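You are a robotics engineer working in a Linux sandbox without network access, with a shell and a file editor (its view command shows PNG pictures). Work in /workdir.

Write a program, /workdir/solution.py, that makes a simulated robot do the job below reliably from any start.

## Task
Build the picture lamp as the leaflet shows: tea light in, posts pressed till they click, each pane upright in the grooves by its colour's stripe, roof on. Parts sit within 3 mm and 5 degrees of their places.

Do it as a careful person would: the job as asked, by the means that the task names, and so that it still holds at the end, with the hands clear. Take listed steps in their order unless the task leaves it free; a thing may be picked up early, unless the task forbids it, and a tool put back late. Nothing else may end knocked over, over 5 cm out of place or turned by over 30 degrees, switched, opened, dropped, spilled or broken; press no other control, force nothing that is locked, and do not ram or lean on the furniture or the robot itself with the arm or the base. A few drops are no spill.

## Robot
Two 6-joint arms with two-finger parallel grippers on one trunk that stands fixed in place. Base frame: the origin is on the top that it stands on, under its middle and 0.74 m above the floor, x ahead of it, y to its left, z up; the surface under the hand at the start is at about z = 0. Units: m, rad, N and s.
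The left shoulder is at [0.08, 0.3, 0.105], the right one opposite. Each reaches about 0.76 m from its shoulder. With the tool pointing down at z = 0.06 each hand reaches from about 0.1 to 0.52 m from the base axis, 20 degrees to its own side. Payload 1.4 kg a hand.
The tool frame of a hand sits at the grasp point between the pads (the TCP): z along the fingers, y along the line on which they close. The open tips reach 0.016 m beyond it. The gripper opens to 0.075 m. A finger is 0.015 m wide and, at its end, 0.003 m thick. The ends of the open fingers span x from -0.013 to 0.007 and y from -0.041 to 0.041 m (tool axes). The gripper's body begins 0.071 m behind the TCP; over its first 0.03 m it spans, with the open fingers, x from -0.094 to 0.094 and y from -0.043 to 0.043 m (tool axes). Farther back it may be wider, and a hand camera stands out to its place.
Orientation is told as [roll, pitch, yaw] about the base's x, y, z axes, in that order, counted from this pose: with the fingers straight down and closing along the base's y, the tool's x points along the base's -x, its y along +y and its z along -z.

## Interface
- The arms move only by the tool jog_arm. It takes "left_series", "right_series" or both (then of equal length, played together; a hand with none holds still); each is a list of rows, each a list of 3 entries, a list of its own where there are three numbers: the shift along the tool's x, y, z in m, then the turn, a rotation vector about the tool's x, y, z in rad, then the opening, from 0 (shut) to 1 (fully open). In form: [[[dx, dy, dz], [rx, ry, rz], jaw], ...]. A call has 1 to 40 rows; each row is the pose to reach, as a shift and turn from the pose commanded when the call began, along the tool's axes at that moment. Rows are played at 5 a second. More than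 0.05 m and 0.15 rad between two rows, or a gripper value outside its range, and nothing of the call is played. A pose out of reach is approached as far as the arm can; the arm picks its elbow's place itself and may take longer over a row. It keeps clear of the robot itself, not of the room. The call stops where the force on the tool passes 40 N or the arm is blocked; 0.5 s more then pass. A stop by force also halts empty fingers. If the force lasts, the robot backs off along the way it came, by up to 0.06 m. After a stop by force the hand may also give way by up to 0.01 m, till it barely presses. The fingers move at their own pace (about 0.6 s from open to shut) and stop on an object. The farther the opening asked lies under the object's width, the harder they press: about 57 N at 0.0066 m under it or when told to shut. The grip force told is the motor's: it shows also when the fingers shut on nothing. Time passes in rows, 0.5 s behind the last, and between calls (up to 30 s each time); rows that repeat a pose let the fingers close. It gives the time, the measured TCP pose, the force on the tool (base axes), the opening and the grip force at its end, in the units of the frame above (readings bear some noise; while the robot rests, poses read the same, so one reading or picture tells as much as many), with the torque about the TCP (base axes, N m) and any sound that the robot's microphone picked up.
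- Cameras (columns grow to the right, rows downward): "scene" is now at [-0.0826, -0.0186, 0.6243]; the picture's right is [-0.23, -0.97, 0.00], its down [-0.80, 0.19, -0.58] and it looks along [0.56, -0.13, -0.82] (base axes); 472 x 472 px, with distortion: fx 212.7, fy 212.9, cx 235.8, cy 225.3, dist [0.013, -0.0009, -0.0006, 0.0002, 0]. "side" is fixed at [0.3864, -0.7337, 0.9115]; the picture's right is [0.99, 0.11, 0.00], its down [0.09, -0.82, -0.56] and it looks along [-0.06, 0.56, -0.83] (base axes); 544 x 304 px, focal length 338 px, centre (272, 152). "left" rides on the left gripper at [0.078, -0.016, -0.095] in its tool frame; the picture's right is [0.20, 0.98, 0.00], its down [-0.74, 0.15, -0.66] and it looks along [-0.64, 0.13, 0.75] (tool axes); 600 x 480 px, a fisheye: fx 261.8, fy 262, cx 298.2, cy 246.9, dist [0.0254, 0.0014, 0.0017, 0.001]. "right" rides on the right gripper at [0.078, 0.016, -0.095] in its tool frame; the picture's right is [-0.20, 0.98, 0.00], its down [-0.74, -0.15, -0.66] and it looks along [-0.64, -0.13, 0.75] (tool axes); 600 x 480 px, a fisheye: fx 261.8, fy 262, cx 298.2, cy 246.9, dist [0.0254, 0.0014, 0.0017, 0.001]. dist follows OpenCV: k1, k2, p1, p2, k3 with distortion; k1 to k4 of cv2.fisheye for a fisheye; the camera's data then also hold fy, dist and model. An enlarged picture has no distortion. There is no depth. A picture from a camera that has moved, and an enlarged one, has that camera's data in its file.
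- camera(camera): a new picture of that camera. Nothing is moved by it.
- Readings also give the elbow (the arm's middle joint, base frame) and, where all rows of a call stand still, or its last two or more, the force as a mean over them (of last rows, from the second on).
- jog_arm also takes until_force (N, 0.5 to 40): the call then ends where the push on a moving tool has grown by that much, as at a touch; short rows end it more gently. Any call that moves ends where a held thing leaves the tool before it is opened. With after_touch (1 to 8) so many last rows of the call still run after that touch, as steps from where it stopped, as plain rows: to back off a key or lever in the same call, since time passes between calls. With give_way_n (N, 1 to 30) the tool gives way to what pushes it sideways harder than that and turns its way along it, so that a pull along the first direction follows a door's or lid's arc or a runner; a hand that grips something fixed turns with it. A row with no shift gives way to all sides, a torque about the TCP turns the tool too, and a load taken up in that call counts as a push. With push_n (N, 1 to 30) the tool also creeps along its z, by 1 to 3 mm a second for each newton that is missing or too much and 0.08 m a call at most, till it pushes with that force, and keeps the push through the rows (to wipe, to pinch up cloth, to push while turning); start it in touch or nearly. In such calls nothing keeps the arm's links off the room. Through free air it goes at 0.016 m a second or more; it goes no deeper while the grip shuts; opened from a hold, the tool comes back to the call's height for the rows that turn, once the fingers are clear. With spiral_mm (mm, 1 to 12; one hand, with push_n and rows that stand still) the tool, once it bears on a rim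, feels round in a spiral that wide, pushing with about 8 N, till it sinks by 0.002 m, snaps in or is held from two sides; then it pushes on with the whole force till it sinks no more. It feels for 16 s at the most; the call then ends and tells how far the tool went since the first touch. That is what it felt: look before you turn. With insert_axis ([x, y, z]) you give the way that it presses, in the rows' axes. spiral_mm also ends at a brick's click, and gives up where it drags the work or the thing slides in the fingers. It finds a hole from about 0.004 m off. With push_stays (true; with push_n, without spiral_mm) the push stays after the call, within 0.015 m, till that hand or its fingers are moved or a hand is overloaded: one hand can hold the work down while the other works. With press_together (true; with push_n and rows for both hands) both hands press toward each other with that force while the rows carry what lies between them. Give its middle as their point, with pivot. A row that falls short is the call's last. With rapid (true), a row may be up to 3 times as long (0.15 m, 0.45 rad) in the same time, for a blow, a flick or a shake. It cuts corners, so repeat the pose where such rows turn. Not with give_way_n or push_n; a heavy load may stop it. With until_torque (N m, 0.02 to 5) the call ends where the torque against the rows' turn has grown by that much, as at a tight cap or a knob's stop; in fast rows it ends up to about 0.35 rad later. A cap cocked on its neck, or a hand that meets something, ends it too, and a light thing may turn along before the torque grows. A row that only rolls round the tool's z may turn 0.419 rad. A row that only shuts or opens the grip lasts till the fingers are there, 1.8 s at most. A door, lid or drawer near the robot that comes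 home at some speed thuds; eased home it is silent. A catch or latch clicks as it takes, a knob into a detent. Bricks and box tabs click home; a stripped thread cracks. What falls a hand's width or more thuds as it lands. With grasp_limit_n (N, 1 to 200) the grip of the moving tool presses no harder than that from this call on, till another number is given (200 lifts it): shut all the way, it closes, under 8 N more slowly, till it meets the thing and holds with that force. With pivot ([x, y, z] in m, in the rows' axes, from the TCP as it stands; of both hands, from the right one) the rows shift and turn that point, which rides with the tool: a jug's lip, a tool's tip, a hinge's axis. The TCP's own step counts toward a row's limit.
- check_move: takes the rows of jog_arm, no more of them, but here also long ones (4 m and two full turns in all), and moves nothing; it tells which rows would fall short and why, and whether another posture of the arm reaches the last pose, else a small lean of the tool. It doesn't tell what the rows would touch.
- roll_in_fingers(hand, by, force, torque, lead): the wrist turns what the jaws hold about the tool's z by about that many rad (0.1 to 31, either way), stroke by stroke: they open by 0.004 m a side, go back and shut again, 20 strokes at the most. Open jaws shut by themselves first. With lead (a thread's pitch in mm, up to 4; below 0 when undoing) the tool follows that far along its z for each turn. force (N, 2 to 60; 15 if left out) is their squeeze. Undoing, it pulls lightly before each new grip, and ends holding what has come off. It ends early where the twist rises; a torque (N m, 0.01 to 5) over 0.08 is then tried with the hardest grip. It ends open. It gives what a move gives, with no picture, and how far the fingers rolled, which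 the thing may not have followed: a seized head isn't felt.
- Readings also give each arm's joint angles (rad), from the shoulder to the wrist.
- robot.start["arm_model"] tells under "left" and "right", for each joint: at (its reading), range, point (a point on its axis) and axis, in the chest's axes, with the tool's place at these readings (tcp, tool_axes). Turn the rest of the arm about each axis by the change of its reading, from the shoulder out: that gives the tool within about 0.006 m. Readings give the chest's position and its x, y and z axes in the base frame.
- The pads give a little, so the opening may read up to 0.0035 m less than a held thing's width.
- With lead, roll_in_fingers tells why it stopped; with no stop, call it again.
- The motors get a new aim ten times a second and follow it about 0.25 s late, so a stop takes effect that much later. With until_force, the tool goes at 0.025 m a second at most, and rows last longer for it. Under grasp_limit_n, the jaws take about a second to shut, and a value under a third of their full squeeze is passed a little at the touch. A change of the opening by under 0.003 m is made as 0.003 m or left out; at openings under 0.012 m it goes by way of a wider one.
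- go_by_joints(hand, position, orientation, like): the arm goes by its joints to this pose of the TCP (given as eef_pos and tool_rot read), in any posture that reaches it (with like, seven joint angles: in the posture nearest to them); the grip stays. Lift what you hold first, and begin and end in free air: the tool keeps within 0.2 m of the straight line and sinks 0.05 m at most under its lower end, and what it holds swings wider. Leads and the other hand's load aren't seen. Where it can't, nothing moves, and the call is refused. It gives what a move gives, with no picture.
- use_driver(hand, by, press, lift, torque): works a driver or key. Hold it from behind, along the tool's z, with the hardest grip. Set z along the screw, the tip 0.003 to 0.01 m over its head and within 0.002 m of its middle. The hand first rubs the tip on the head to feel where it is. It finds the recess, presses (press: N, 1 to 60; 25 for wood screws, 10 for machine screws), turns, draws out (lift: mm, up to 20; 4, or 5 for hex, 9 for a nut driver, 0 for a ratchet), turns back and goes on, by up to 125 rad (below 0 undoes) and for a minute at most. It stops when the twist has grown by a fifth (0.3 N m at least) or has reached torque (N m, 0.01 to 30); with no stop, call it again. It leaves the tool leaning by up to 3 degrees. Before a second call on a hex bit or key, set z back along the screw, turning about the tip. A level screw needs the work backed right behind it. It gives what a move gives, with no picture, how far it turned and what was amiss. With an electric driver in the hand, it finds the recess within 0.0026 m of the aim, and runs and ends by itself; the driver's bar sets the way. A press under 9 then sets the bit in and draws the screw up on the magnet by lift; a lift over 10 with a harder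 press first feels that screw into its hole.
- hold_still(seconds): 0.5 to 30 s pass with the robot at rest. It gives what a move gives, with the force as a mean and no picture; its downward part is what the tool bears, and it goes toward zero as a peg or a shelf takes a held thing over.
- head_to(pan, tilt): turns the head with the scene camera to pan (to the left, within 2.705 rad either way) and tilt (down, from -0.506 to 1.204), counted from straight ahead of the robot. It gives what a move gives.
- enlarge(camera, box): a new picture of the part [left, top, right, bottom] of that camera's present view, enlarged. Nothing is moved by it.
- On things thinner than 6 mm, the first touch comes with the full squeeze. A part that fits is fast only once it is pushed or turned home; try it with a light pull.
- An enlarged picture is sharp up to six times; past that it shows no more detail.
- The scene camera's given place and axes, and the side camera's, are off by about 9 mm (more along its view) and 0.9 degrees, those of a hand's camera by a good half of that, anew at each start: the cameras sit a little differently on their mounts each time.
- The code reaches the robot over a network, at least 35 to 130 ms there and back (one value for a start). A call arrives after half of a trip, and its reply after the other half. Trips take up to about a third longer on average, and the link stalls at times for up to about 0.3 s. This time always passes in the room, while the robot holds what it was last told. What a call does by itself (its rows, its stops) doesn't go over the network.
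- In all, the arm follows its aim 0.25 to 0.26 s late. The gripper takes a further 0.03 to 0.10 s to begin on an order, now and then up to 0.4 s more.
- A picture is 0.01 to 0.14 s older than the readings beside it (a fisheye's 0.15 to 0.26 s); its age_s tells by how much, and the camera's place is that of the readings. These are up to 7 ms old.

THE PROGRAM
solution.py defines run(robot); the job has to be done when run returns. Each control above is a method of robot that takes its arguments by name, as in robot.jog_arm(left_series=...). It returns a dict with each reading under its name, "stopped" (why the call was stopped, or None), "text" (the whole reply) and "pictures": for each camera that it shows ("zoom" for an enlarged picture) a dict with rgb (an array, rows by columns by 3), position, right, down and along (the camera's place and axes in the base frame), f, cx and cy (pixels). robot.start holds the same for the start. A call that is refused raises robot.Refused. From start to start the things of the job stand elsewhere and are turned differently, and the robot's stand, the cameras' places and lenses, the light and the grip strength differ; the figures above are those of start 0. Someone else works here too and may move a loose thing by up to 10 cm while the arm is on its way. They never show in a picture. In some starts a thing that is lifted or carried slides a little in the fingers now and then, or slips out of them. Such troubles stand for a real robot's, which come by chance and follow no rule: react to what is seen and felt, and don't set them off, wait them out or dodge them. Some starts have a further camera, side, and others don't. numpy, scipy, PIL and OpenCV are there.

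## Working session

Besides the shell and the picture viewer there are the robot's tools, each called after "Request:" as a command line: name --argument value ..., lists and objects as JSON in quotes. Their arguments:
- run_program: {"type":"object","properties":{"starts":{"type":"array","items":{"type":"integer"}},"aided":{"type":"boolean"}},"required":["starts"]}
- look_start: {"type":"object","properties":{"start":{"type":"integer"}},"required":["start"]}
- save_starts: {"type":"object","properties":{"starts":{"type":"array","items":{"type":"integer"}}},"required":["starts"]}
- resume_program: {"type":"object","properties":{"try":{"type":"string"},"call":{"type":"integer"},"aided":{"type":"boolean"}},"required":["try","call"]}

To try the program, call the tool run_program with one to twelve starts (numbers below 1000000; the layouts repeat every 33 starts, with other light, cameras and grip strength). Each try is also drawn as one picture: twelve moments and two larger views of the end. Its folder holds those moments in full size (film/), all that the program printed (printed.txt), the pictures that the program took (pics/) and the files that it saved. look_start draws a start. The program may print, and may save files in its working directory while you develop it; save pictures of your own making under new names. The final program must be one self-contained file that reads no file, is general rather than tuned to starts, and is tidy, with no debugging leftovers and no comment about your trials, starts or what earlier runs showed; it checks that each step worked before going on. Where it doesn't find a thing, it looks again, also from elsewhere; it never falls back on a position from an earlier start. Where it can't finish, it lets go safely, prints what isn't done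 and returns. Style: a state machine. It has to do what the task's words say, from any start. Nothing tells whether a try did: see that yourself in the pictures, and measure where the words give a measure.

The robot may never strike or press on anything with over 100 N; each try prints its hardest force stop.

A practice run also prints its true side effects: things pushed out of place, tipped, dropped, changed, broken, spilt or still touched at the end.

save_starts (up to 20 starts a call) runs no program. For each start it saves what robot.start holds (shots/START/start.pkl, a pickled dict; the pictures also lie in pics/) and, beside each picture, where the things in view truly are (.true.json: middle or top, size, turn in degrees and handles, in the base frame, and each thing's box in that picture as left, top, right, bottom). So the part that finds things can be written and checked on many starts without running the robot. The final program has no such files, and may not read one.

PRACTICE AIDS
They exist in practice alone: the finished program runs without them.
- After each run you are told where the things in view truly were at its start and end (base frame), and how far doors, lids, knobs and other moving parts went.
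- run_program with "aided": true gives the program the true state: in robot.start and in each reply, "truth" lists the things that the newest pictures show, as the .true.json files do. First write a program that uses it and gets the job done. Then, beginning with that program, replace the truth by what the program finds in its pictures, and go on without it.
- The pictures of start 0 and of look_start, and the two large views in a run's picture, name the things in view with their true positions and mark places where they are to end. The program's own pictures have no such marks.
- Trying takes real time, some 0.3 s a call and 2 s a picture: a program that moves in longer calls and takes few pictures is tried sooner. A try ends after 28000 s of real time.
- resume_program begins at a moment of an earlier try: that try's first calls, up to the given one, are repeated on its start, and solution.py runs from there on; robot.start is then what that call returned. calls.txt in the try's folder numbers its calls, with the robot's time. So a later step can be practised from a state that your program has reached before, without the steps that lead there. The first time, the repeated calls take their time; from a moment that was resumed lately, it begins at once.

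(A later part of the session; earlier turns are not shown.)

```bash
cd /workdir && cat src/j_bench.py src/f_room.py
```

```text
# ---------------------------------------------------------------- the bench

PARK, LOOKOUT = np.array([0, -0.6, 1.6, 0.6, 0, 0]), np.array([0, -0.25, 1.75, 1.45, 0, 0])
YAW = np.eye(6)[0]


class Bench:
    """The arms and the things on the table, and the looks that keep track of them."""

    def __init__(self, robot):
        self.robot, self.arms, self.out = robot, [Arm(robot, side) for side in SIDES], None
        self.lamp, self.leaflet = Group("base", base_shape([PAINT] * 4)), Group("leaflet", LEAFLET)
        self.light, self.roof = Group("tea light", TEA_LIGHT), Group("roof", ROOF)
        self.posts = Group("post holder", POST_HOLDER, [pose([x * MM, 0, SLOT_FLOOR * MM]) for x in POST_SLOTS], POST)
        self.panes = Group("pane holder", PANE_HOLDER, [pose([0, y * MM, SLOT_FLOOR * MM]) for y in PANE_SLOTS],
                           PANES[PAINT])
        self.groups = [self.lamp, self.posts, self.panes, self.roof, self.light, self.leaflet]
        self.belief, self.missing = Belief(self.arms, self.groups), set(self.groups)

    def bodies(self, without=None):
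        return [body for group in self.groups if group is not without and group.T is not None
                for body in group.bodies()]

    def room(self, arm, without=None, extra=()):
        """What an arm has to keep clear of while the other one is parked."""
        other = self.arms[1 - self.arms.index(arm)]
        return Room([*self.bodies(without), *extra],
                    arm_balls(other.side, other.chain.forward(PARK), hand_balls(other.side, 75)[-17:]))

    def bring(self, arm, T):
        """Takes an arm's tool to a pose, once the other arm is out of the way."""
        if self.out is not arm:
            self.park()
        self.out = arm
        arm.travel(arm.chain.joints(arm.chain.eased(T)), self.room(arm))

    def park(self):
        if self.out is not None:
            self.out.travel(PARK, self.room(self.out))
        self.out = None

    def overlook(self, arms, group):
        """Measures a group from where the camera of one of some arms has all of it in view."""
        rooms = {arm: self.room(arm) for arm in arms}
        stances = [(group.T @ grip(tilt, 190, -back, yaw), abs(tilt - 25) / 30)
                   for tilt, back in ((10, 30), (25, 50), (35, 90), (45, 150)) for yaw in range(0, 360, 20)]
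        _, arm, T = min(((cost + stance_cost(arm.chain, [T], rooms[arm], arm.balls()), arm, T)
                         for arm in arms for T, cost in stances), key=lambda option: option[0])
        if group is not self.lamp and arm not in self.belief.sighted:
            self.overlook([arm], self.lamp)
        self.bring(arm, T)
        self.observe(arm, group, radius=0.04)

    def vantage(self, arm, group, T):
        """The tool pose nearest to a given one from which an arm's camera sees much of a group past the load."""
        room, (firm, loose) = self.room(arm), group.split()

        def seen(tool):
            camera = tool @ arm.mount
            points = Edges(firm, camera[:3, 3], moved(arm.bodies(), tool) + loose).points
            return arm.lens.contains(arm.lens.pixels(apply(inv(camera), points)), 10).sum()

        others = [shift @ T for shift in sorted(grid(0.1, 0.05), key=lambda shift: norm(shift[:3, 3]))[1:]]
        tools = [T] + [tool for tool in others if stance_cost(arm.chain, [tool], room, arm.balls()) < 1.5
                       and room.spare(arm.side, tool, arm.balls()) > 0.02]
        counts = np.array([seen(tool) for tool in tools])
        return tools[np.argmax(counts >= 0.4 * counts.max())]

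    def views(self):
        """Pictures of the table from one place after another, each with how good a match will do by then."""
        self.park()
        for pan, enough in ((0.0, SURE), (0.5, SURE), (-0.5, 0.48)):
            self.robot.head_to(pan=pan, tilt=HEAD_TILT)
            yield overview(self.robot, "scene"), enough
        if "side" in self.robot.start["pictures"]:
            yield overview(self.robot, "side"), 0.48
        for arm, yaw in itertools.product(self.arms, (-0.6, 0.0, 0.6)):
            if arm.load is None:
                self.bring(arm, arm.chain.forward(LOOKOUT + YAW * yaw))
                picture = arm.picture()
                picture.T = arm.camera
                yield picture, 0.48
        self.robot.head_to(pan=0.0, tilt=HEAD_TILT)
        yield overview(self.robot, "scene"), 0.38

    def credence(self, group, T):
        """A group is likeliest to be where it last stood, and cannot be inside another."""
        if group.T is not None and norm((T - group.T)[:2, 3]) < 0.02:
            return 1.4
        others = Room([body for other in self.groups if other.T is not None and other not in {group, *self.missing}
                       for body in other.bodies()])
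        core = apply(levelled(T), group.shape.faces[:, :3] * [0.6, 0.6, 0] + UP * 0.01)
        return float(others.clearance(specks(core)) > -0.005)

    def survey(self):
        """Seeks the missing groups all over the table, and notes which of the others have been moved."""
        finds = {group: (0.0,) for group in self.groups if group in self.missing or group.T is not None}
        for count, (picture, enough) in enumerate(self.views()):
            for group in (group for group in finds if finds[group][0] <= SURE):
                screens = [body for other, (merit, *found) in finds.items() if merit > SURE
                           for body in moved(other.contents(), found[1])]
                merit, T = find(picture, group.contents(), screens, group.T, functools.partial(self.credence, group))
                if merit > finds[group][0]:
                    finds[group] = merit, picture, T, screens
            if all(finds[group][0] > enough or (group is self.leaflet and count >= 2) for group in self.missing):
                break
        placed = [group for group, (merit, *found) in finds.items()
                  if merit > enough and (group in self.missing or norm((found[1] - group.T)[:2, 3]) > 0.04)]
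        for group in placed:
            group.take_stock(*finds[group][1:])
            group.T = levelled(finds[group][2])
        if placed:
            self.belief.renew(placed)
        self.missing -= {*placed, self.leaflet}
        if self.missing:
            raise Setback(f"the {' and the '.join(group.name for group in self.missing)} cannot be found")

    def locate(self, arm, group, picture, screens, radius):
        """The motion that takes a group to where a wide picture shows it, within a radius."""
        turns = (0,) if group is self.light else np.linspace(-3.5, 3.5, 5) * radius
        levels = (0,) if arm in self.belief.sighted else np.linspace(-0.02, 0.02, 5)
        motion, _ = sweep(picture, arm.camera, group.bodies(), group.T[:3, 3], radius, 0.002, turns, screens, levels)
        return Fit([picture], arm.camera, moved(group.bodies(), motion), [0.01] * 3 + [0.04] * 3, screens,
                   COARSE).motion @ motion

    def observe(self, arm, group, *spots, radius=0.0):
        """Measures a group with an arm's camera, and seeks it farther off where it is not as expected.

        spots: sets of points to be looked at closely. Gives the pictures.
        """
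        self.belief.age(arm)
        pictures = [arm.picture()] + [arm.picture(spot) for spot in spots]
        screens = moved(arm.bodies(), arm.tool) + self.bodies(group)
        best = 0.0, None, None
        for reach in dict.fromkeys((radius, 0.0, 0.012, 0.04)):
            motion = self.locate(arm, group, pictures[0], screens, reach) if reach else np.eye(4)
            firm, loose = (moved(bodies, motion) for bodies in group.split())
            fit = Fit(pictures, arm.camera, firm, [0.004] * 3 + [0.025] * 3, screens + loose)
            seen = fit.motion @ motion @ group.T
            standing = abs(seen[2, 3]) < 0.012 and lean_of(seen) < 0.08 or arm not in self.belief.sighted
            if standing and fit.count > 25 and fit.support > best[0] + 0.03:
                best = fit.support, seen, fit
            if best[0] >= 0.75:
                break
        support, seen, fit = best
        if support < max(0.55, group.clarity - 0.12 if radius > 0.02 else 0):
            self.missing.add(group)
            group.clarity = 0.0
            raise Setback(f"the {group.name} is not where it was")
        if radius > 0.02 and group.slots:
            group.clarity = support
        self.belief.update(arm, group, seen, fit.centre, fit.information)
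        return pictures

    def measure_part(self, arm, pictures, group, name, spread, radius=0.0):
        """Measures one part within its group; gives its pose in the group's frame and the fit's support.

        The part may lean any way in its slot, or lie anywhere within a radius, so the fit has several starts.
        """
        shape, T = group.parts[name][0], group.T @ group.part(name)
        screens = moved(arm.bodies(), arm.tool) + group.bodies(name) + self.bodies(group)
        starts = [T] + [T @ twist(np.append(np.zeros(3), R[0] * 0.045), UP * 10 * MM) for R in QUARTERS]
        if radius:
            starts.append(sweep(pictures[0], arm.camera, [(shape, T)], T[:3, 3], radius, max(radius / 28, 0.002),
                                np.linspace(-0.3, 0.3, 13), screens, (0, 0.004, 0.008))[0] @ T)
        results = []
        for start in starts:
            fit = Fit(pictures, arm.camera, [(shape, start)], spread, screens, FINE, start[:3, :3], start[:3, 3])
            results.append((inv(group.T) @ fit.motion @ start, fit.support - 0.04 * (start is not T)))
        return max(results, key=lambda result: result[1])

    def measure_load(self, arm, pictures, afresh):
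        """Measures how the part sits in the fingers, with one more picture of its top; tells whether it is seen.

        afresh: whether to distrust what has been measured since the grasp.
        """
        shape, T = arm.held
        top = min(apply(T, [vertex for vertex in shape.vertices if vertex[2] > shape.high[2] - MM]),
                  key=lambda point: norm(point - arm.camera[:3, 3]))
        pictures = pictures + [arm.picture(top + corners([-0.01, -0.01, -0.022], [0.01, 0.01, 0.006]))]
        screens = moved(arm.bodies(with_load=False), arm.tool) + self.bodies()
        merit, seat = fit_held(pictures, arm.camera, arm.tool, *arm.load, screens, arm.touched)
        if afresh:
            fresh = fit_held(pictures, arm.camera, arm.tool, *arm.grasped, screens, True)
            merit, seat = fresh if fresh[0] > merit - 0.08 else (merit, seat)
        if merit > 0.4:
            arm.load, arm.touched = (shape, seat), False
        return merit > 0.4
# ---------------------------------------------------------------- keeping clear
# The moving arm is a set of balls, rows of x, y, z and radius. All else is a set of rounded boxes.

TRUNK = [(pose([0, 0, 0.05]), np.array([0.02, 0.02, 0.03]), 0.035),
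         (pose([-0.1, 0, 0.33], ry(-0.3)), np.array([0.0, 0.0, 0.33]), 0.05),
         *((pose(SHOULDER[side] * [1, 1, 0.5]), np.array([0.005, 0.005, 0.05]), 0.045) for side in SIDES)]
ELBOW_ROOM = 0.415


@functools.cache
def hand_balls(side, opening):
    """The hand in the tool frame, with the jaws so many mm open."""
    rows = []
    for z in (15, 9, 2, -6, -16, -28, -42):
        x0, x1, inner, outer = (np.interp(z, FINGER[:, 0], column) for column in FINGER.T[1:])
        radius = (outer - inner) / 2
        for x in np.linspace(x0 + radius, x1 - radius, max(2, int((x1 - x0) / (radius + 5)))):
            rows += [(x, sign * (opening / 2 + inner + radius), z, radius) for sign in (-1, 1)]
    rows += [(x, y, -76, 18) for x in (-76, -54, -32, -10) for y in (-32, 0, 32)]
    rows += [(-44, 0, z, 36) for z in (-100, -130)]
    aside = -18 if side == "left" else 18
    return np.array(rows + [(88, aside, -107, 21), (55, aside / 2, -115, 12), (25, 0, -120, 14)]) * MM


def specks(points):
    """Points as balls of no size."""
    return np.column_stack([points, np.zeros(len(points))])


def load_balls(shape, T):
    """Points along the edges of a part's boxes."""
    rows = [apply(T @ middle, corners(-half, half) * shrink) for middle, half in shape.blocks
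            for shrink in (1, [0, 1, 1], [1, 0, 1], [1, 1, 0])]
    return specks(np.unique(np.vstack(rows).round(5), axis=0))


def arm_balls(side, tool, hand):
    """The hand's balls at a tool pose, then three along the upper arm, then forearm and wrist."""
    shoulder, elbow, wrist, _ = NOMINAL[side].links(NOMINAL[side].joints(tool))
    upper = shoulder + np.outer([0.55, 0.8, 1], elbow - shoulder)
    fore = elbow + np.outer([0.25, 0.5, 0.75, 1], wrist[:3, 3] - elbow)
    points = np.vstack([apply(tool, hand[:, :3]), upper, fore, apply(wrist, [[0, 0, WRIST], [-0.045, 0, WRIST]])])
    return np.column_stack([points, np.append(hand[:, 3], [0.04, 0.04, 0.055, 0.04, 0.04, 0.04, 0.045, 0.04, 0.04])])


class Room:
    """The table, the robot's trunk, some bodies and some balls."""

    def __init__(self, bodies, balls=()):
        boxes = [(T @ middle, half, 0.0) for shape, T in bodies for middle, half in shape.blocks]
        boxes += TRUNK + [(pose(ball[:3]), np.zeros(3), ball[3]) for ball in balls]
        self.middle, self.axes = (np.array([T[:3, part] for T, _, _ in boxes]) for part in (3, slice(3)))
        self.half, self.radius = (np.array([box[k] for box in boxes]) for k in (1, 2))

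    def clearance(self, balls):
        beyond = np.abs((balls[None, :, :3] - self.middle[:, None]) @ self.axes) - self.half[:, None]
        distance = norm(np.maximum(beyond, 0)) + np.minimum(beyond.max(2), 0) - self.radius[:, None]
        return (np.minimum(distance.min(0), balls[:, 2]) - balls[:, 3]).min()

    def spare(self, side, tool, hand):
        """The room to spare round an arm, also between its hand and its own upper arm.

        What stands beside the robot is hidden by its arms, so an elbow that leans back may not go far outward.
        """
        balls = arm_balls(side, tool, hand)
        middle, elbow = balls[[len(hand), len(hand) + 2], :3]
        axis = unit(elbow - middle)
        points = balls[:len(hand), :3] - (elbow - axis * UPPER_ARM)
        along = np.clip(points @ axis, 0, UPPER_ARM)
        girth = np.interp(along, [0.01, 0.04, 0.06], [0.048, 0.041, 0.034])
        apart = norm(points - np.outer(along, axis)) - hand[:, 3] - girth
        leans_back = (elbow - SHOULDER[side])[:2] @ (tool[:3, 3] - SHOULDER[side])[:2] < 0
        return min(apart.min(), self.clearance(balls), ELBOW_ROOM - abs(elbow[1]) * leans_back)


def find_way(chain, start, goal, room, hand, margin):
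    """Joint angles that lead from start to goal with room to spare, or None.

    Close to either end, no more room is asked for than there is at that end.
    """
    def spare(q):
        return room.spare(chain.side, chain.forward(q), hand)

    def free(q):
        return spare(q) > min(margin, *(there + 0.04 * norm(q - end) for end, there in ends))

    def joined(a, b):
        return all(free(a + (b - a) * t) for t in np.linspace(0, 1, int(norm(b - a) / 0.04) + 2)[:0:-1])

    def climb(tree, index):
        return [] if index is None else climb(tree, tree[index][1]) + [tree[index][0]]

    ends = [(q, spare(q) - 0.002) for q in (start, goal)]
    if joined(start, goal):
        return [start, goal]
    rng, trees, way = np.random.default_rng(0), [[(start, None)], [(goal, None)]], None
    for attempt in range(1500):
        grown, other = trees[attempt % 2], trees[1 - attempt % 2]
        aim = start + (goal - start) * rng.random() + rng.normal(size=6) * (0.25 + attempt / 500)
        aim = np.clip(aim, JOINT_LOW + 0.1, JOINT_HIGH - 0.1)
        parent = int(np.argmin([norm(q - aim) for q, _ in grown]))
        q = grown[parent][0] + unit(aim - grown[parent][0]) * min(0.4, norm(aim - grown[parent][0]))
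        if joined(grown[parent][0], q):
            grown.append((q, parent))
            meet = int(np.argmin([norm(node - q) for node, _ in other]))
            if joined(q, other[meet][0]):
                way = (climb(grown, len(grown) - 1) + climb(other, meet)[::-1])[::-1 if attempt % 2 else 1]
                break
    if way is None:
        return None
    for _ in range(12):
        way[1:] = [q for a, b in itertools.pairwise(way) for q in ([(a + b) / 2, b] if norm(b - a) > 0.5 else [b])]
        first, last = sorted(rng.choice(len(way), 2, replace=False))
        if joined(way[first], way[last]):
            way = way[:first + 1] + way[last:]
    return way
```

```bash
cd /workdir && cat src/l_job.py
```

```text
# ---------------------------------------------------------------- the job

SOCKETS = [pose(R @ np.array([SOCKET, SOCKET, DECK - PEG]) * MM) for R in QUARTERS]
GROOVES = [pose(R @ np.array([SOCKET, 0, DECK]) * MM, R @ QUARTERS[1]) for R in QUARTERS]
RETRY_PLACES = [(0, 0), (0, 0), (0, 0.8), (0, -0.8), (0.8, 0), (-0.8, 0), (0, 1.6), (0, -1.6)]
MOST_SETBACKS, MOST_TURNS = 8, 8


def holds(arm, kind):
    return -3.6 < arm.opening / MM - kind.width < 2.5 and arm.opening > 0.8 * MM


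class Job:
    """The state machine. Each state does one thing, checks it, and gives the next state.

    A state whose check fails raises a Setback, which leads to the state recover.
    """

    def __init__(self, robot):
        self.bench, self.stages, self.plan, self.origin = Bench(robot), [], None, None
        self.home, self.goal_turn, self.turns = None, 0.0, 0
        self.tries, self.setbacks, self.failures = 0, [], collections.Counter()

    # -------- states: getting ready

    def prepare(self):
        """Draws the arms back, and finds where the cameras sit on the hands."""
        for arm in self.bench.arms:
            yaw = arm.posture[0]
            for way in ([LOOKOUT + YAW * yaw], [PARK + [yaw / 2, 0, 0.15, 0.5, 0, 0], PARK]):
                if arm.finger_fit < 0.85:
                    arm.calibrate()
                arm.sweep([arm.posture, *way])
            if arm.finger_fit < 0.7:
                arm.calibrate()
        return self.survey

    def survey(self):
        bench = self.bench
        bench.survey()
        if not self.stages:
            stripes = [colour for colour in bench.lamp.shape.materials if colour in PANE_COLOURS]
            self.home, self.stages = bench.lamp.T, [
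                [Step("tea light", LIGHT_KIND, TEA_LIGHT, pose(UP * DECK * MM), bench.light)],
                [Step(f"post {k + 1}", POST_KIND, POST, seat, bench.posts) for k, seat in enumerate(SOCKETS)],
                [Step(f"{PANE_COLOURS[colour]} pane", PANE_KIND, PANES[colour], seat, bench.panes)
                 for colour, seat in zip(stripes, GROOVES)],
                [Step("roof", ROOF_KIND, ROOF, pose(UP * (DECK - PEG + POST_LENGTH - ROOF_SEAT) * MM), bench.roof)]]
        return self.rethink if any(arm.load for arm in bench.arms) else self.choose

    def choose(self):
        stage = next((stage for stage in self.stages if undone(stage)), None)
        if stage is None or self.beaten():
            return self.finish
        steps, planner = undone(stage), Planner(self.bench, self.failures)
        if stage[0].kind is PANE_KIND and self.turns < MOST_TURNS:
            pairs = [undone(stage[k::2]) for k in (0, 1)]
            self.goal_turn, steps = planner.arrange(self.stages[1], pairs, heading(inv(self.home) @ self.bench.lamp.T))
            if self.goal_turn:
                self.plan = planner.turning(self.stages[1], 0, self.goal_turn)
                return self.turn_lamp if self.plan.arm in self.bench.belief.sighted else self.take_bearings
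        self.plan = planner.first(steps)
        if self.plan is None:
            return self.look_closer
        return self.reach if self.plan.arm in self.bench.belief.sighted else self.take_bearings

    def take_bearings(self):
        """An arm's first look goes to the base, which shows best how far the hand is from its readings."""
        self.bench.overlook([self.plan.arm], self.bench.lamp)
        return self.choose

    def look_closer(self):
        """Measures both ends of a step that seems impossible, since it may hang on a few millimetres."""
        step = undone(sum(self.stages, []))[0]
        for group in (self.bench.lamp, step.source):
            self.bench.overlook(self.bench.arms, group)
        self.setbacks.append(Setback(f"no arm can bring the {step.name} to its place"))
        return self.choose

    # -------- states: taking a part

    def close_in(self, group, goal, spot):
        """Brings the open hand to just short of a grasp, given in a group's frame; gives the last pictures."""
        arm = self.plan.arm
        arm.jaw = self.plan.step.kind.opening * MM
        self.bench.bring(arm, backed(group.T @ goal, 0.09))
        self.bench.observe(arm, group, radius=0.04)
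        arm.go(arm.chain.eased(backed(group.T @ goal, 0.04)))
        return self.bench.observe(arm, group, apply(group.T, spot))

    def take_hold(self, group, goal):
        arm, kind = self.plan.arm, self.plan.step.kind
        arm.go(backed(group.T @ goal, 0.025), group.T @ goal, speed=0.012, until_force=22)
        if norm(gap(group.T @ goal, arm.tool)[:3]) > 1.2 * MM:
            arm.go(group.T @ goal, rest=1)
        arm.set_jaw(0, grasp_limit_n=kind.squeeze)
        if not holds(arm, kind):
            raise Setback(f"the fingers have missed the {self.plan.step.name}")

    def reach(self):
        plan, source = self.plan, self.plan.source
        part = source.part(plan.name)
        pictures = self.close_in(source, part @ plan.turn @ plan.grip, apply(part, plan.step.shape.box * 1.1))
        if plan.name is not None:
            spread = [0.001, 0.001, 0.0005] + [0.03] * 3
            part, support = self.bench.measure_part(plan.arm, pictures, source, plan.name, spread)
            if support < 0.4:
                self.bench.missing.add(source)
                raise Setback(f"the {plan.step.name} is not seen in the {source.name}")
            source.parts[plan.name] = plan.step.shape, part
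        return self.grasp

    def grasp(self):
        plan = self.plan
        arm, source, kind = plan.arm, plan.source, plan.step.kind
        part = source.part(plan.name) @ plan.turn
        self.take_hold(source, part @ plan.grip)
        self.bench.observe(arm, source)
        miss = gap(np.eye(4), inv(arm.tool) @ source.T @ part @ plan.grip)
        arm.load = arm.grasped = plan.step.shape, twist(miss * [1, 0, 1, 0, 1, 0], np.zeros(3)) @ inv(plan.grip)
        arm.clicked, arm.touched, self.tries, self.origin = False, False, 0, source.T @ part
        if plan.name is None:
            source.T = None
        else:
            del source.parts[plan.name]
            self.bench.belief.doubt(source, 0.002, 0.02)
        if source is self.bench.lamp:
            return self.press_home if kind is POST_KIND else self.withdraw
        return self.lift

    def lift(self):
        arm, rise = self.plan.arm, UP * self.plan.step.kind.lift * MM
        arm.go(shifted(arm.tool, rise * 0.7), arm.chain.eased(shifted(arm.tool, rise)), speed=0.015)
        self.check_grip()
        return self.carry

    # -------- states: setting a part

    def check_grip(self):
        if not holds(self.plan.arm, self.plan.step.kind):
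            raise Setback(f"the {self.plan.step.name} has slipped out of the fingers")

    def tool_for(self, height, place=(0, 0), tilt=0.0):
        """The tool's pose that holds the part so over its seat."""
        return self.plan.target.T @ self.plan.poised(height, place, tilt) @ inv(self.plan.arm.load[1])

    def offset(self):
        """Where the part's leading corner is from where it belongs, in mm along the seat's axes."""
        plan = self.plan
        return (apply(inv(plan.target.T @ plan.seat) @ plan.arm.held[1], plan.corner) - plan.corner) / MM

    def inset(self):
        """Where the part is lowered; a little elsewhere after each miss."""
        return np.add(self.plan.step.kind.inset, RETRY_PLACES[self.tries])

    def watch(self, radius=0.0, afresh=False):
        """Looks at the seat and, unless it is hidden deep in there, at the held part; gives the offset."""
        plan, bench = self.plan, self.bench
        self.check_grip()
        spot = apply(plan.arm.held[1], plan.corner + corners([-0.022, -0.022, -0.01], [0.022, 0.022, 0.03]))
        pictures = bench.observe(plan.arm, plan.target, spot, radius=radius)
        seen = self.offset()[2] > plan.entry - 45 and bench.measure_load(plan.arm, pictures, afresh)
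        if not seen and self.offset()[2] > plan.entry + 5:
            raise Setback(f"the {plan.step.name} is not seen in the fingers")
        return self.offset()

    def sink(self, height, place, tilt, extra):
        """Lowers the part to a height or till it rests; gives the extra way that the joints' friction called for."""
        for _ in range(4):
            self.plan.arm.press([self.tool_for(height - extra, place, tilt)] * 2)
            above = self.offset()[2] - height
            if above < 0.7 or self.plan.arm.force[2] > 6:
                break
            extra += min(above, 1.2)
        return extra

    def draw_out(self, rise):
        """Lifts the part by stages; tells whether it comes free."""
        stages = np.diff([0, *np.arange(0.008, rise - 0.004, 0.025), rise])
        return not self.plan.arm.clicked and all(map(self.plan.arm.pull, stages))

    def carry(self):
        plan, bench = self.plan, self.bench
        over = plan.entry + 40, plan.step.kind.inset, plan.step.kind.tilt
        bench.bring(plan.arm, bench.vantage(plan.arm, plan.target, self.tool_for(*over)))
        if norm(self.watch(radius=0.04)[:2]) > 15:
            bench.bring(plan.arm, self.tool_for(*over))
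        return self.line_up

    def line_up(self):
        plan, kind = self.plan, self.plan.step.kind
        for height in [9] * int(self.offset()[2] > plan.entry + 15) + [2.5] + [2] * 5:
            plan.arm.go(self.tool_for(plan.entry + height, self.inset(), kind.tilt), speed=0.015)
            if abs(plan.place(self.watch()) - self.inset()).max() < kind.aim and height < 3:
                break
        return self.enter

    def enter(self):
        plan, kind = self.plan, self.plan.step.kind
        low, deep = plan.entry - kind.dip, plan.entry - kind.bite
        extra = self.sink(low, self.inset(), kind.tilt, 0.3)
        miss = np.clip(plan.place(self.watch()) - self.inset(), -3, 3)
        if self.offset()[2] > plan.entry - 0.4:
            return self.withdraw
        wiggle = np.array(kind.wiggle) - np.append(0.6 * miss, 0)
        plan.arm.press([self.tool_for(low - extra - more, place, kind.tilt) for *place, more in wiggle])
        place, height = wiggle[-1, :2], low - wiggle[-1, 2]
        extra = self.sink(height, place, kind.tilt, extra)
        self.watch()
        plan.arm.press([self.tool_for(deep - extra + (height - deep) * share, place * share ** 0.5, kind.tilt * share)
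                        for share in (0.85, 0.7, 0.5, 0.3, 0.1, 0)])
        self.sink(deep, (0, 0), 0, extra)
        return self.lower if self.watch()[2] < deep + 0.4 * kind.bite else self.withdraw

    def withdraw(self):
        """Lifts a part that has not gone in. A post that has stood on the rim has shown how far off it truly is."""
        plan, arm = self.plan, self.plan.arm
        above = self.offset()[2] - plan.entry
        if plan.step.kind is POST_KIND and abs(above) < 6:
            ray = unit(arm.held[1][:3, 3] - arm.camera[:3, 3])
            arm.shift_load(ray * -0.7 * above * MM / ray[2])
        if not self.draw_out(max(9 - above, 6) * MM):
            return self.release
        self.tries += 1
        if self.tries >= len(RETRY_PLACES):
            raise Setback(f"the {plan.step.name} does not go in")
        self.watch(afresh=self.tries % 3 == 0)
        return self.line_up

    def lower(self):
        plan = self.plan
        height, stride = plan.entry - plan.step.kind.bite, 8
        while height > 0:
            start, height, stride = height, max(height - stride, 0), min(2 * stride, 32)
            plan.arm.press([self.tool_for(at) for at in np.linspace(start, height, 7)[1:]] + [self.tool_for(height)])
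            if self.watch()[2] > height + 5:
                return self.withdraw
        return self.press_home if plan.step.kind is POST_KIND and plan.target is self.bench.lamp else self.set_down

    def press_home(self):
        """Presses a post till it clicks. Without a click, it counts as home only if it holds against a pull."""
        plan, arm = self.plan, self.plan.arm
        for force in range(0, 40, 4):
            if arm.clicked or arm.push((plan.target.T @ plan.seat)[:3, 3], force, 4)["stopped"]:
                break
        arm.follow([arm.aim, self.tool_for(0)], 0.015, touching=True)
        if not arm.clicked and self.watch()[2] < 3:
            arm.clicked = not arm.pull(0.007)
        return self.release if arm.clicked else self.withdraw

    def set_down(self):
        self.sink(0, (0, 0), 0, 1)
        return self.release

    def let_go(self):
        arm = self.plan.arm
        arm.load = None
        arm.set_jaw(self.plan.step.kind.opening * MM, grasp_limit_n=200)
        arm.go(*(arm.chain.eased(backed(arm.tool, distance)) for distance in (0.03, 0.06)), speed=0.02)
        self.bench.belief.doubt(self.plan.target, 0.002, 0.02)

    def release(self):
        plan, in_lamp = self.plan, self.plan.target is self.bench.lamp
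        plan.target.parts[plan.slot] = plan.step.shape, plan.seat
        if plan.step.kind is POST_KIND and plan.arm.clicked:
            plan.step.done, self.setbacks = True, []
        self.let_go()
        return self.inspect if in_lamp and not plan.step.done else self.choose

    def inspect(self):
        """Measures the part that has been set, and takes it up again if it is out of place."""
        plan, step, bench, lamp = self.plan, self.plan.step, self.bench, self.bench.lamp
        sightings = []
        for distance, radius in ((0.06, 0.0), (0.035, 0.03), (0.09, 0.03), (0.11, 0.085)):
            bench.bring(plan.arm, backed(lamp.T @ plan.seat @ plan.grip, distance))
            pictures = bench.observe(plan.arm, lamp, apply(lamp.T @ plan.seat, step.shape.box * 1.1))
            T, support = bench.measure_part(plan.arm, pictures, lamp, step.name, [0.003] * 3 + [0.04] * 3, radius)
            in_place = support > 0.6 and norm(gap(plan.seat, T)[:3]) < 2.8 * MM and lean_of(T) < 0.05
            if in_place and step.kind is not POST_KIND:
                step.done, self.setbacks = True, []
                return self.choose
            sightings.append((T, support))
        T, support = max(sightings, key=lambda sighting: sighting[1])
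        if support < 0.5:
            del lamp.parts[step.name]
            self.seek_dropped()
            raise Setback(f"the {step.name} is not seen in its place")
        self.note(Setback(f"the {step.name} does not sit right"))
        if support > 0.6:
            lamp.parts[step.name] = step.shape, T
        self.plan = dataclasses.replace(plan, source=lamp, name=step.name, turn=np.eye(4))
        return self.give_up if self.beaten() else self.reach

    def turn_lamp(self):
        plan, lamp = self.plan, self.bench.lamp
        arm, goal = plan.arm, plan.seat @ plan.grip
        self.turns += 1
        self.failures["turn"] += 0.25
        self.close_in(lamp, goal, apply(plan.seat, POST.box * 1.1))
        self.take_hold(lamp, goal)
        held = inv(lamp.T) @ arm.tool
        way = [turned(lamp.T, angle) @ held for angle in np.linspace(0, with_play(self.goal_turn), 12)]
        arm.follow(way, speed=0.008, touching=True)
        for _ in range(4):
            short, aim = gap(arm.tool, way[-1]) * [1, 1, 0, 0, 0, 1], arm.aim
            if abs(short[5]) > 0.02:
                arm.press([twist(short * share, aim[:3, 3]) @ aim for share in (0.3, 0.6, 0.9, 0.9)])
        lamp.T = levelled(arm.tool @ inv(held))
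        arm.press([twist(gap(arm.aim, arm.tool) * share, arm.aim[:3, 3]) @ arm.aim for share in (0.4, 0.8, 0.8)])
        self.let_go()
        self.bench.observe(arm, lamp, radius=0.012)
        return self.choose

    # -------- states: when something has gone wrong

    def note(self, setback):
        self.setbacks.append(setback)
        if self.plan:
            self.failures[self.plan.step.name, self.plan.arm] += not self.bench.missing
            self.failures[self.plan.step.name, self.plan.arm, id(self.plan.grip)] += 0.5

    def beaten(self, more=0):
        return len(self.setbacks) >= MOST_SETBACKS + more

    def after(self, setback):
        """The state that follows a setback."""
        self.note(setback)
        return self.report if self.beaten(6) else self.recover

    def recover(self):
        """Gets the hand clear of the work, with its part if it still has one.

        A part that has slipped out near its seat is sought there first.
        """
        plan, bench = self.plan, self.bench
        arm = bench.out
        if plan and arm is plan.arm:
            if arm.load is None:
                self.let_go()
            elif holds(arm, plan.step.kind):
                if not self.draw_out(max(0.14 - apply(arm.held[1], plan.step.shape.box)[:, 2].min(), 0.005)):
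                    return self.release
            elif norm(self.offset()[:2]) < (130 if plan.target is bench.lamp else 15):
                return self.release
            else:
                self.seek_dropped()
                self.let_go()
        if self.beaten():
            return self.give_up
        unchecked = plan and plan.step.name in bench.lamp.parts and not plan.step.done
        if unchecked:
            bench.survey()
        return self.inspect if unchecked else self.survey

    def seek_dropped(self):
        """Has a dropped part sought where it can be taken from: on the table, or back in its holder."""
        step, free = self.plan.step, self.plan.step.free_slots()
        self.bench.missing.add(step.source)
        if free:
            step.source.parts[min(free)] = step.shape, free[min(free)]

    def aim_at(self, target, seats):
        """Plans to set the part in hand into the best of some seats; tells whether any can be reached."""
        plan, room = self.plan, self.bench.room(self.plan.arm)
        held = dataclasses.replace(plan, grip=inv(plan.arm.load[1]), target=target)
        option = cheapest(seated(dataclasses.replace(held, slot=slot), seat, target.T, room)
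                          for slot, seat in seats.items())
        if option.cost < np.inf:
            self.plan = dataclasses.replace(option, grip=plan.grip)
        return option.cost < np.inf

    def rethink(self):
        """Goes on with the part in hand if that still looks possible, else puts it back."""
        plan, bench = self.plan, self.bench
        if plan.target is not bench.lamp or self.tries >= len(RETRY_PLACES) - 2:
            return self.put_back
        self.tries += 2
        return self.carry if self.aim_at(bench.lamp, {plan.step.name: plan.step.seat}) else self.put_back

    def put_back(self):
        """Sends the part back to where it was. One that cannot stand by itself is rather tried again."""
        step, self.tries = self.plan.step, 0
        free = step.free_slots()
        if self.aim_at(step.source, free):
            return self.carry
        if free and not self.beaten() and self.aim_at(self.bench.lamp, {step.name: step.seat}):
            return self.carry
        return self.lay_down

    def lay_down(self):
        """Stands the part on a free spot of the table, near where it was taken."""
        plan, bench = self.plan, self.bench
        arm, room = plan.arm, bench.room(plan.arm)
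        spots = sorted(grid(0.24, 0.03), key=lambda shift: norm(shift[:3, 3]))
        tools = (shifted(turned(levelled(shift @ self.origin), angle), UP * 0.015) @ inv(arm.load[1])
                 for shift in spots for angle in (0, 0.5, -0.5))
        tool = next((T for T in tools if stance_cost(arm.chain, [T], room, arm.balls()) < 1.5), None)
        if tool is None:
            raise Setback(f"there is no room for the {plan.step.name}")
        bench.bring(arm, shifted(tool, UP * 0.02))
        arm.go(tool)
        arm.follow([tool, shifted(tool, UP * -0.02)], 0.004, until_force=8)
        if not plan.step.source.slots:
            plan.step.source.T = levelled(arm.held[1])
            bench.belief.doubt(plan.step.source, 0.005, 0.05)
        self.let_go()
        return self.choose

    # -------- states: the end

    def give_up(self):
        if any(arm.load for arm in self.bench.arms):
            return self.lay_down if self.beaten(2) else self.put_back
        return self.finish

    def finish(self):
        self.bench.park()
        return self.report

    def report(self):
        left = [step.name for stage in self.stages for step in undone(stage)] if self.stages else ["the whole lamp"]
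        reasons = "; ".join(dict.fromkeys(map(str, self.setbacks)))
        print(f"Not done: {', '.join(left)} ({reasons})." if left else "The lamp is built.")


def run(robot):
    job = Job(robot)
    state = job.prepare
    while state:
        try:
            state = state()
        except (Setback, robot.Refused) as setback:
            state = job.after(setback)
```

```bash
cd /workdir && cat src/i_plans.py; cat dev/cp.py; grep -n "def travel" -A32 src/g_arm.py
```

```text
# ---------------------------------------------------------------- choosing arm and grasp

TURNS, TURN_LEFT_OVER = np.radians(np.arange(-49, 50, 7)), np.radians(25)
SHIFT_TOLL = 0.75


def grip(tilt, height, along=0.0, yaw=0.0):
    """The tool's pose in a part's frame: from above, tilted by some degrees with the camera on the lower side."""
    return pose(R=rz(np.radians(yaw))) @ pose(np.array([along, 0, height]) * MM, ry(-np.radians(tilt)) @ DOWN)


def backed(T, distance):
    """The tool drawn back from a grasp, halfway between its own axis and straight up."""
    return shifted(T, unit(UP - T[:3, 2]) * distance)


def turned(T, angle):
    return T @ pose(R=rz(angle))


def with_play(angle):
    """How far a post has to be turned for the lamp to follow by an angle."""
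    return angle + np.copysign(0.06, angle)


@dataclasses.dataclass(eq=False)
class Kind:
    """How a kind of part is handled; lengths in mm.

    A part with a chamfered foot goes in upright and is wiggled on its way down. Any other goes in tilted, with
    its lowest corner where it has room. It is wiggled toward that corner and then set upright, which finds a
    tight fit from farther off than its play. Places in the opening are told as how far aside and how far
    toward the camera they lie.
    """
    grips: list     # tool poses in the part's frame, each with a cost
    turns: int      # in how many ways round it fits alike
    width: float    # the jaws on it
    opening: float  # the jaws round it
    squeeze: float  # N
    lift: float     # how far it rises to come free
    entry: float    # how far above its seat it meets the lamp
    slot: float     # how far above its place it meets its holder
    corner: tuple   # the corner that goes in first
    tilt: float     # rad
    inset: tuple    # where it is lowered
    aim: float      # how well it has to be lined up with that place
    dip: float      # how deep the corner goes there
    wiggle: list    # the places that it is then sent to, each with how much deeper
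    bite: float     # how deep the part is when it is set upright

    def ways(self, T):
        return [turned(T, 2 * np.pi * k / self.turns) for k in range(self.turns)]


LIGHT_KIND = Kind(
    grips=[(grip(tilt, 8 + np.hypot(16, 7.3) * np.cos(np.radians(abs(tilt) - 25)), -1 - tilt / 6), abs(tilt - 10) / 40)
           for tilt in (10, 20, 0, 30, 38, 45, -10, -20, -30)],
    turns=36, width=38, opening=60, squeeze=5, lift=30, entry=RING_TOP - DECK, slot=0, corner=(0, 0),
    tilt=0, inset=(0, 0), aim=1, dip=1.5, bite=5,
    wiggle=[(2, 0, 0), (0, 2, 0.3), (-2, 0, 0.6), (0, -2, 0.9), (2, 0, 1.2), (0, 2, 1.5), (-1.5, 0, 1.8), (0, 0, 2)])
POST_KIND = Kind(
    grips=[(grip(tilt, 94), abs(tilt - 25) / 40 + (tilt > 45)) for tilt in (10, 20, 30, 37, 44, 51, 58, 0, -10)],
    turns=4, width=16, opening=36, squeeze=200, lift=40, entry=PEG, slot=15, corner=(0, 0),
    tilt=0, inset=(0, 0.5), aim=0.7, dip=2, bite=6,
    wiggle=[(2, 0, 0), (0, 2, 0.3), (-2, 0, 0.6), (0, -2, 0.9), (2, 0, 1.2), (0, 2, 1.5), (-1.5, 0, 1.8), (0, 0, 2)])
PANE_KIND = Kind(
    grips=[(grip(tilt, height, along),
            max(abs(tilt - 30) / 50, (tilt - 39) / 6) + abs(height - 80) / 80 + abs(along) / 60)
           for tilt, height, along in [(10, 80, -10), (20, 80, 0), (30, 80, 0), (40, 80, 0), (50, 88, 0), (58, 91, 0),
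                                       (20, 64, 0), (30, 64, 0), (40, 64, 0), (20, 50, 0), (0, 64, 18), (-15, 64, 18)]],
    turns=2, width=PANE_THICK, opening=22, squeeze=200, lift=30, entry=POST_LENGTH - PEG, slot=19,
    corner=(0, PANE_HALF), tilt=0.11, inset=(0, -1.8), aim=1.2, dip=3, bite=12,
    wiggle=[(0, 0, 0), (1, 1.5, 0), (-1, 2.5, 0.3), (0.6, 3.2, 0.8), (0, 3.2, 1.6), (0, 3, 2.5)])
ROOF_KIND = Kind(
    grips=[(grip(tilt, 54, -2, yaw), abs(tilt - 30) / 40 + abs(yaw) / 200)
           for tilt in (10, 20, 30, 40, 50) for yaw in (0, -22, 22, 45)],
    turns=4, width=2 * KNOB_RADIUS, opening=44, squeeze=200, lift=30, entry=ROOF_SEAT, slot=0,
    corner=(SKIRT_HALF, SKIRT_HALF), tilt=0.1, inset=(3, 3), aim=1.5, dip=4, bite=7,
    wiggle=[(1, 1, 0), (-1.5, 0, 0), (0, -1.5, 0.3), (-2, -2, 0.6), (-2, -2, 1)])


@dataclasses.dataclass(eq=False)
class Step:
    """A part that the lamp needs: its seat in the lamp's frame, and the group that has it."""
    name: str
    kind: Kind
    shape: Shape
    seat: np.ndarray
    source: Group
    done: bool = False

    def stock(self):
        """The parts that would do, by name, with their poses in the source's frame."""
        if self.source.T is None:
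            return {}
        if self.source.shape is self.shape:
            return {None: np.eye(4)}
        return {name: T for name, (shape, T) in self.source.parts.items() if shape is self.shape}

    def free_slots(self, after=()):
        """The slots of the source that are free once some other steps are done, with their poses."""
        taken = set(self.source.parts).difference(*(step.stock() for step in after if step is not self))
        return {slot: T for slot, T in enumerate(self.source.slots) if slot not in taken}


def undone(steps):
    return [step for step in steps if not step.done]


@dataclasses.dataclass(eq=False)
class Plan:
    """Which arm takes which part of the source with which grip, and to which seat in the target.

    name, slot: what the part is called in the source and in the target.
    turn: the way round that the part is taken. mirror: on which side of the seat the arm's shoulder is.
    """
    cost: float
    step: Step = None
    arm: Arm = None
    name: object = None
    turn: np.ndarray = None
    grip: np.ndarray = None
    seat: np.ndarray = None
    mirror: float = 1.0
    source: Group = None
    target: Group = None
    slot: object = None

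    @property
    def entry(self):
        return self.step.kind.slot if self.target is self.step.source else self.step.kind.entry

    def point(self, place):
        """A place in the opening, in the seat's frame."""
        return np.array([-place[1], self.mirror * place[0], 0.0]) * MM

    def place(self, offset):
        """The place in the opening that lies so many mm along the seat's axes."""
        return np.array([self.mirror * offset[1], -offset[0]])

    @property
    def corner(self):
        return self.point(self.step.kind.corner)

    def poised(self, height, place=(0, 0), tilt=0.0):
        """The part's pose in the lamp's frame, with its leading corner so high over a place."""
        return self.seat @ pose(self.corner + self.point(place) + UP * height * MM,
                                rot(np.cross(UP, unit(self.corner)) * tilt)) @ pose(-self.corner)


def stance_cost(chain, poses, room, hand):
    """How awkward some tool poses are: zero with the joints and the hand well clear, infinite if impossible."""
    angles = [chain.joints(T) for T in poses]
    spare = min(slack(q) for q in angles)
    if spare < 0.02:
        return np.inf
    clear = min(room.spare(chain.side, T, hand) for T in poses)
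    if clear < 1 * MM:
        return np.inf
    twisted, stretched = 0.2 * angles[0][4] ** 2 + 0.05 * angles[0][5] ** 2, max(0, 1.0 - angles[0][2])
    return 2 * max(0, 1 - spare / 0.2) ** 2 + 2 * max(0, 1 - clear / 0.008) ** 2 + twisted + stretched


def pick_cost(kind, chain, tool, room):
    poses = [tool, shifted(tool, UP * kind.lift * MM * 0.7)]
    poses += [chain.eased(backed(tool, way), 0.2) for way in (0.03, 0.06)]
    return stance_cost(chain, poses, room, hand_balls(chain.side, kind.opening))


def view_cost(point, eye, room):
    """How much stands between a camera and a point."""
    ray = point + np.outer(np.linspace(0.25, 0.9, 14), eye - point)
    return 1.5 * np.clip(1 - room.clearance(specks(ray)) / 0.01, 0, 1)


def place_cost(plan, lamp, room):
    kind, chain, entry = plan.step.kind, plan.arm.chain, plan.entry
    poses = [lamp @ plan.poised(height, kind.inset, tilt) @ plan.grip for height, tilt in
             ((0, 0), (entry - kind.bite, 0), (entry - kind.bite, kind.tilt), (entry + 10, kind.tilt))]
    part = lamp @ plan.poised(entry)
    view = view_cost(apply(part, plan.corner), apply(part @ plan.grip, plan.arm.mount[:3, 3]), room)
    return view + stance_cost(chain, poses + [backed(poses[0], 0.04)], room, hand_balls(chain.side, kind.opening))


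def cheapest(plans):
    return min(plans, key=lambda plan: plan.cost, default=Plan(np.inf))


def seated(plan, seat, target, room):
    """The plan, with the best way round to set its part into a seat of a target at some pose."""
    shoulder = apply(inv(target), SHOULDER[plan.arm.side])
    options = [dataclasses.replace(plan, seat=T, mirror=np.copysign(1, apply(inv(T), shoulder)[1]))
               for T in plan.step.kind.ways(seat)]
    return cheapest(dataclasses.replace(way, cost=plan.cost + place_cost(way, target, room)) for way in options)


class Planner:
    """Weighs the ways to do the steps, for the bench as it stands; failures counts what has gone wrong before."""

    def __init__(self, bench, failures):
        self.bench, self.failures = bench, failures
        self.rooms = {arm: bench.room(arm) for arm in bench.arms}
        self.pick, self.shift = functools.cache(self.pick), functools.cache(self.shift)

    def choices(self, step, grips):
        """The arms and grips for a step, the cheapest first."""
        return sorted((Plan(cost + 0.3 * (arm is not self.bench.out) + self.failures[step.name, arm, id(G)]
                            + 0.3 * self.failures[step.name, arm], step, arm, grip=G, source=step.source,
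                            target=self.bench.lamp, slot=step.name)
                       for arm in self.bench.arms for G, cost in grips), key=lambda plan: plan.cost)

    def room(self, arm, lamp, present=()):
        """The room with the lamp at some pose, and the parts of some steps counted as in it."""
        group = self.bench.lamp
        parts = [(group.shape, np.eye(4)), *group.parts.values(), *((step.shape, step.seat) for step in present)]
        return self.bench.room(arm, group, [(shape, lamp @ T) for shape, T in parts])

    def pick(self, step, arm, grip_bytes, slot):
        """The best way to take a part for a step with some grip: from a given slot, or from wherever one is."""
        kind, source, G = step.kind, step.source, np.frombuffer(grip_bytes).reshape(4, 4)
        stock = step.stock() if slot is None else {slot: source.slots[slot]}
        return cheapest(Plan(pick_cost(kind, arm.chain, source.T @ T @ turn @ G, self.rooms[arm]), name=name, turn=turn)
                        for name, T in stock.items() for turn in kind.ways(np.eye(4)))

    def route(self, plans, seat, target, rooms, slot=None):
        """The best of some choices of arm and grip for bringing a part to a seat of a target at some pose."""
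        best = Plan(np.inf)
        for plan in plans:
            if plan.cost < best.cost:
                pick = self.pick(plan.step, plan.arm, plan.grip.tobytes(), slot)
                plan = dataclasses.replace(plan, cost=plan.cost + pick.cost, name=pick.name, turn=pick.turn)
                if plan.cost < best.cost:
                    best = cheapest([best, seated(plan, seat, target, rooms[plan.arm])])
        return best

    def shift(self, step, slot):
        """How to move a step's part to another slot of its holder."""
        holder = step.source
        rooms = {arm: self.bench.room(arm, holder, holder.bodies(slot)) for arm in self.bench.arms}
        plans = [dataclasses.replace(plan, target=holder, slot=slot) for plan in self.choices(step, step.kind.grips)]
        return self.route(plans, holder.slots[slot], holder.T, rooms)

    def plan(self, step, lamp, present=(), after=()):
        """The best plan for a step, with the lamp at some pose and after some other steps.

        Where no good grip serves at both ends, the plan is to move the part to a handier slot first.
        """
        rooms = {arm: self.room(arm, lamp, present) for arm in self.bench.arms}
        plans = self.choices(step, step.kind.grips)
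        best = self.route(plans, step.seat, lamp, rooms)
        for slot in step.free_slots(after):
            if best.cost > SHIFT_TOLL and (shift := self.shift(step, slot)).cost < np.inf:
                onward = self.route(plans, step.seat, lamp, rooms, slot)
                best = cheapest([best, dataclasses.replace(shift, cost=SHIFT_TOLL + shift.cost / 4 + onward.cost)])
        return best

    def first(self, steps):
        """The plan for that one of some steps which should come first, if any is possible.

        A step waits if the others make it easier. Else far seats come first, as parts in near ones would hide them.
        """
        def urgency(plan):
            return (plan.cost <= self.plan(plan.step, lamp, after=steps).cost,
                    norm((lamp @ plan.step.seat)[:3, 3] - SHOULDER[plan.arm.side]))

        lamp = self.bench.lamp.T
        return max((plan for step in steps if (plan := self.plan(step, lamp)).cost < np.inf), key=urgency, default=None)

    def turning(self, posts, start, end):
        """How to take hold of a post to turn the lamp between two angles, counted from how it stands."""
        bench, best, end = self.bench, Plan(np.inf), start + with_play(end - start)
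        around = Room(bench.bodies(bench.lamp))
        for angle in np.linspace(start, end, 12)[1:]:
            rim = apply(turned(bench.lamp.T, angle), square(70, DECK / 2))
            if around.clearance(specks(rim)) < 4 * MM:
                return best
        stances = [turned(bench.lamp.T, angle) for angle in np.linspace(start, end, 4)]
        rooms = {arm: [self.room(arm, T) for T in stances] for arm in bench.arms}
        for plan in (plan for step in posts for plan in self.choices(step, POST_KIND.grips[1:5])):
            for seat in POST_KIND.ways(plan.step.seat):
                worst = 0.0
                for T, room in zip(stances, rooms[plan.arm]):
                    if plan.cost + worst < best.cost:
                        worst = max(worst, pick_cost(POST_KIND, plan.arm.chain, T @ seat @ plan.grip, room))
                best = cheapest([best, dataclasses.replace(plan, cost=plan.cost + worst, seat=seat)])
        return best

    def arrange(self, posts, pairs, now):
        """By how much to turn the lamp now, and which panes to set then.

        The wrist cannot hold a pane upright that faces the arm squarely. So one facing pair of panes may go in
        with the lamp turned any way, and the other pair with the lamp back near the way it stood.
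        now: how far the lamp is turned from that way.
        """
        lamp, pairs = self.bench.lamp.T, sorted(pairs, key=len)
        panes, toll = pairs[0] + pairs[1], 1 + self.failures["turn"]

        @functools.cache
        def cost(pair, turn, last=False):
            costs = [self.plan(step, turned(lamp, turn - now), panes, panes if last else pairs[pair]).cost
                     for step in pairs[pair]]
            return sum(max(each, each ** 2) for each in costs)

        @functools.cache
        def effort(start, end):
            return 0 if start == end else toll + abs(end - start) / 2 + self.turning(posts, start - now, end - now).cost

        if cost(0, now) + cost(1, now) < 0.8 * len(panes) and abs(now) < TURN_LEFT_OVER:
            return 0.0, panes
        turns = [now, *TURNS] if len(pairs[1]) == 2 else [now]
        options = sorted((cost(pair, first) + cost(1 - pair, last, True) + toll * ((first != now) + (last != first)),
                          pair, first, last)
                         for pair in ((0, 1) if len(pairs[0]) == 2 else (0,))
                         for first in (turns if pairs[0] else [now]) for last in turns if abs(last) < TURN_LEFT_OVER)
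        best = np.inf, 0.0, panes
        for least, pair, first, last in options:
            if least < best[0]:
                total = cost(pair, first) + cost(1 - pair, last, True) + effort(now, first) + effort(first, last)
                if total < best[0]:
                    best = (total, first - now, pairs[pair]) if pairs[pair] else (total, last - now, pairs[1])
        return best[1:]
# exec this: gives cp(path) -> job (offline)
import os,sys,glob,pickle; os.environ['OMP_NUM_THREADS']='1'; os.environ['OPENBLAS_NUM_THREADS']='1'; sys.path.insert(0,'/workdir/dev')
exec(open('/workdir/dev/lamp.py').read())
np.set_printoptions(precision=2,suppress=True,linewidth=200)
class _Un(pickle.Unpickler):
    def persistent_load(s,n): return None if n=='robot' else eval(n)
    def find_class(s,m,n): return globals()[n] if n in globals() and isinstance(globals()[n],type) and 'numpy' not in m else super().find_class(m,n)
def cp(p): return _Un(open(sorted(glob.glob('/workdir/runs/'+p+'*'))[0],'rb')).load()[0]
def raw(run,n):
    data,white=pickle.load(open(f'/workdir/runs/{run}/raw/{n:03d}.pkl','rb')); data=dict(data,rgb=cv2.imdecode(data['rgb'],1)[:,:,::-1].copy()); return Picture(data,white)
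def fitrec(run,n): return pickle.load(open(f'/workdir/runs/{run}/fits/{n:03d}.pkl','rb'))
def six(g): return '[%5.1f %5.1f %5.1f | %4.1f %4.1f %4.1f]'%(*(g[:3]*1000),*np.degrees(g[3:]))
from mont import mont
def draw(pic,cam,bodies,screens=(),text=''):
    im=(np.clip(pic.rgb/1.3,0,1)**0.6*255).astype('u1')[:,:,::-1].copy()
    if bodies:
        e=Edges(bodies,cam[:3,3],screens)
        for q,o in zip(np.clip(pic.pixels(apply(inv(cam),e.points)),-1e4,1e4),e.outline): cv2.circle(im,(int(q[0]*16),int(q[1]*16)),9 if pic.model is None else 3,(255,0,255) if o else (255,255,0),-1,cv2.LINE_AA,4)
    cv2.putText(im,text,(4,14),0,0.5,(0,0,255),1); return im
def save(ims,c=3): cv2.imwrite('/workdir/out/a.png',mont(ims,c))
127:    def travel(self, goal, room):
128-        """Moves to some joint angles by a way that keeps clear of the room."""
129-        ways = (find_way(self.chain, self.posture, goal, room, self.balls(), margin) for margin in (0.035, 0.018, 0.01))
130-        way = next(filter(None, ways), None) if slack(goal) > -0.05 else None
131-        if way is None:
132-            raise Setback(f"there is no free way for the {self.side} arm")
133-        self.sweep(way)
134-
135-    def sweep(self, way):
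136-        """Moves through some joint angles."""
137-        angles = [a + (b - a) * t for a, b in itertools.pairwise(way)
138-                  for t in np.linspace(0, 1, int(norm(b - a) / 0.05) + 2)[1:]]
139-        self.go(*map(self.chain.forward, angles))
140-
141-    def check(self, reply, goal):
142-        if reply["stopped"] or norm(self.tool[:3, 3] - goal[:3, 3]) > 0.015:
143-            raise Setback(f"the {self.side} arm fell short: {reply['stopped'] or 'out of reach'}")
144-
145-    def press(self, poses):
146-        """Moves through the poses while touching something."""
147-        if self.play(poses, touching=True)["stopped"]:
148-            raise Setback(f"the {self.side} hand has met too much resistance")
149-
150-    def push(self, point, force, more):
151-        """Bends the soft joints so that the hand presses straight down at a point, by more than the present force."""
152-        down = np.append(-UP, np.cross(point - self.tool[:3, 3], -UP))
153-        wrench = down * more + 0.5 * (down * force + np.append(self.force, self.torque))
154-        forward, q = self.chain.forward, self.chain.joints(self.aim)
155-        J = np.stack([gap(forward(q), forward(q + step)) for step in np.eye(6) * 1e-6], 1) / 1e-6
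156-        bend = J.T @ wrench / STIFFNESS
157-        return self.play([forward(q + bend * share) for share in (0.5, 1, 1)], touching=True)
158-
159-    def pull(self, rise):
```

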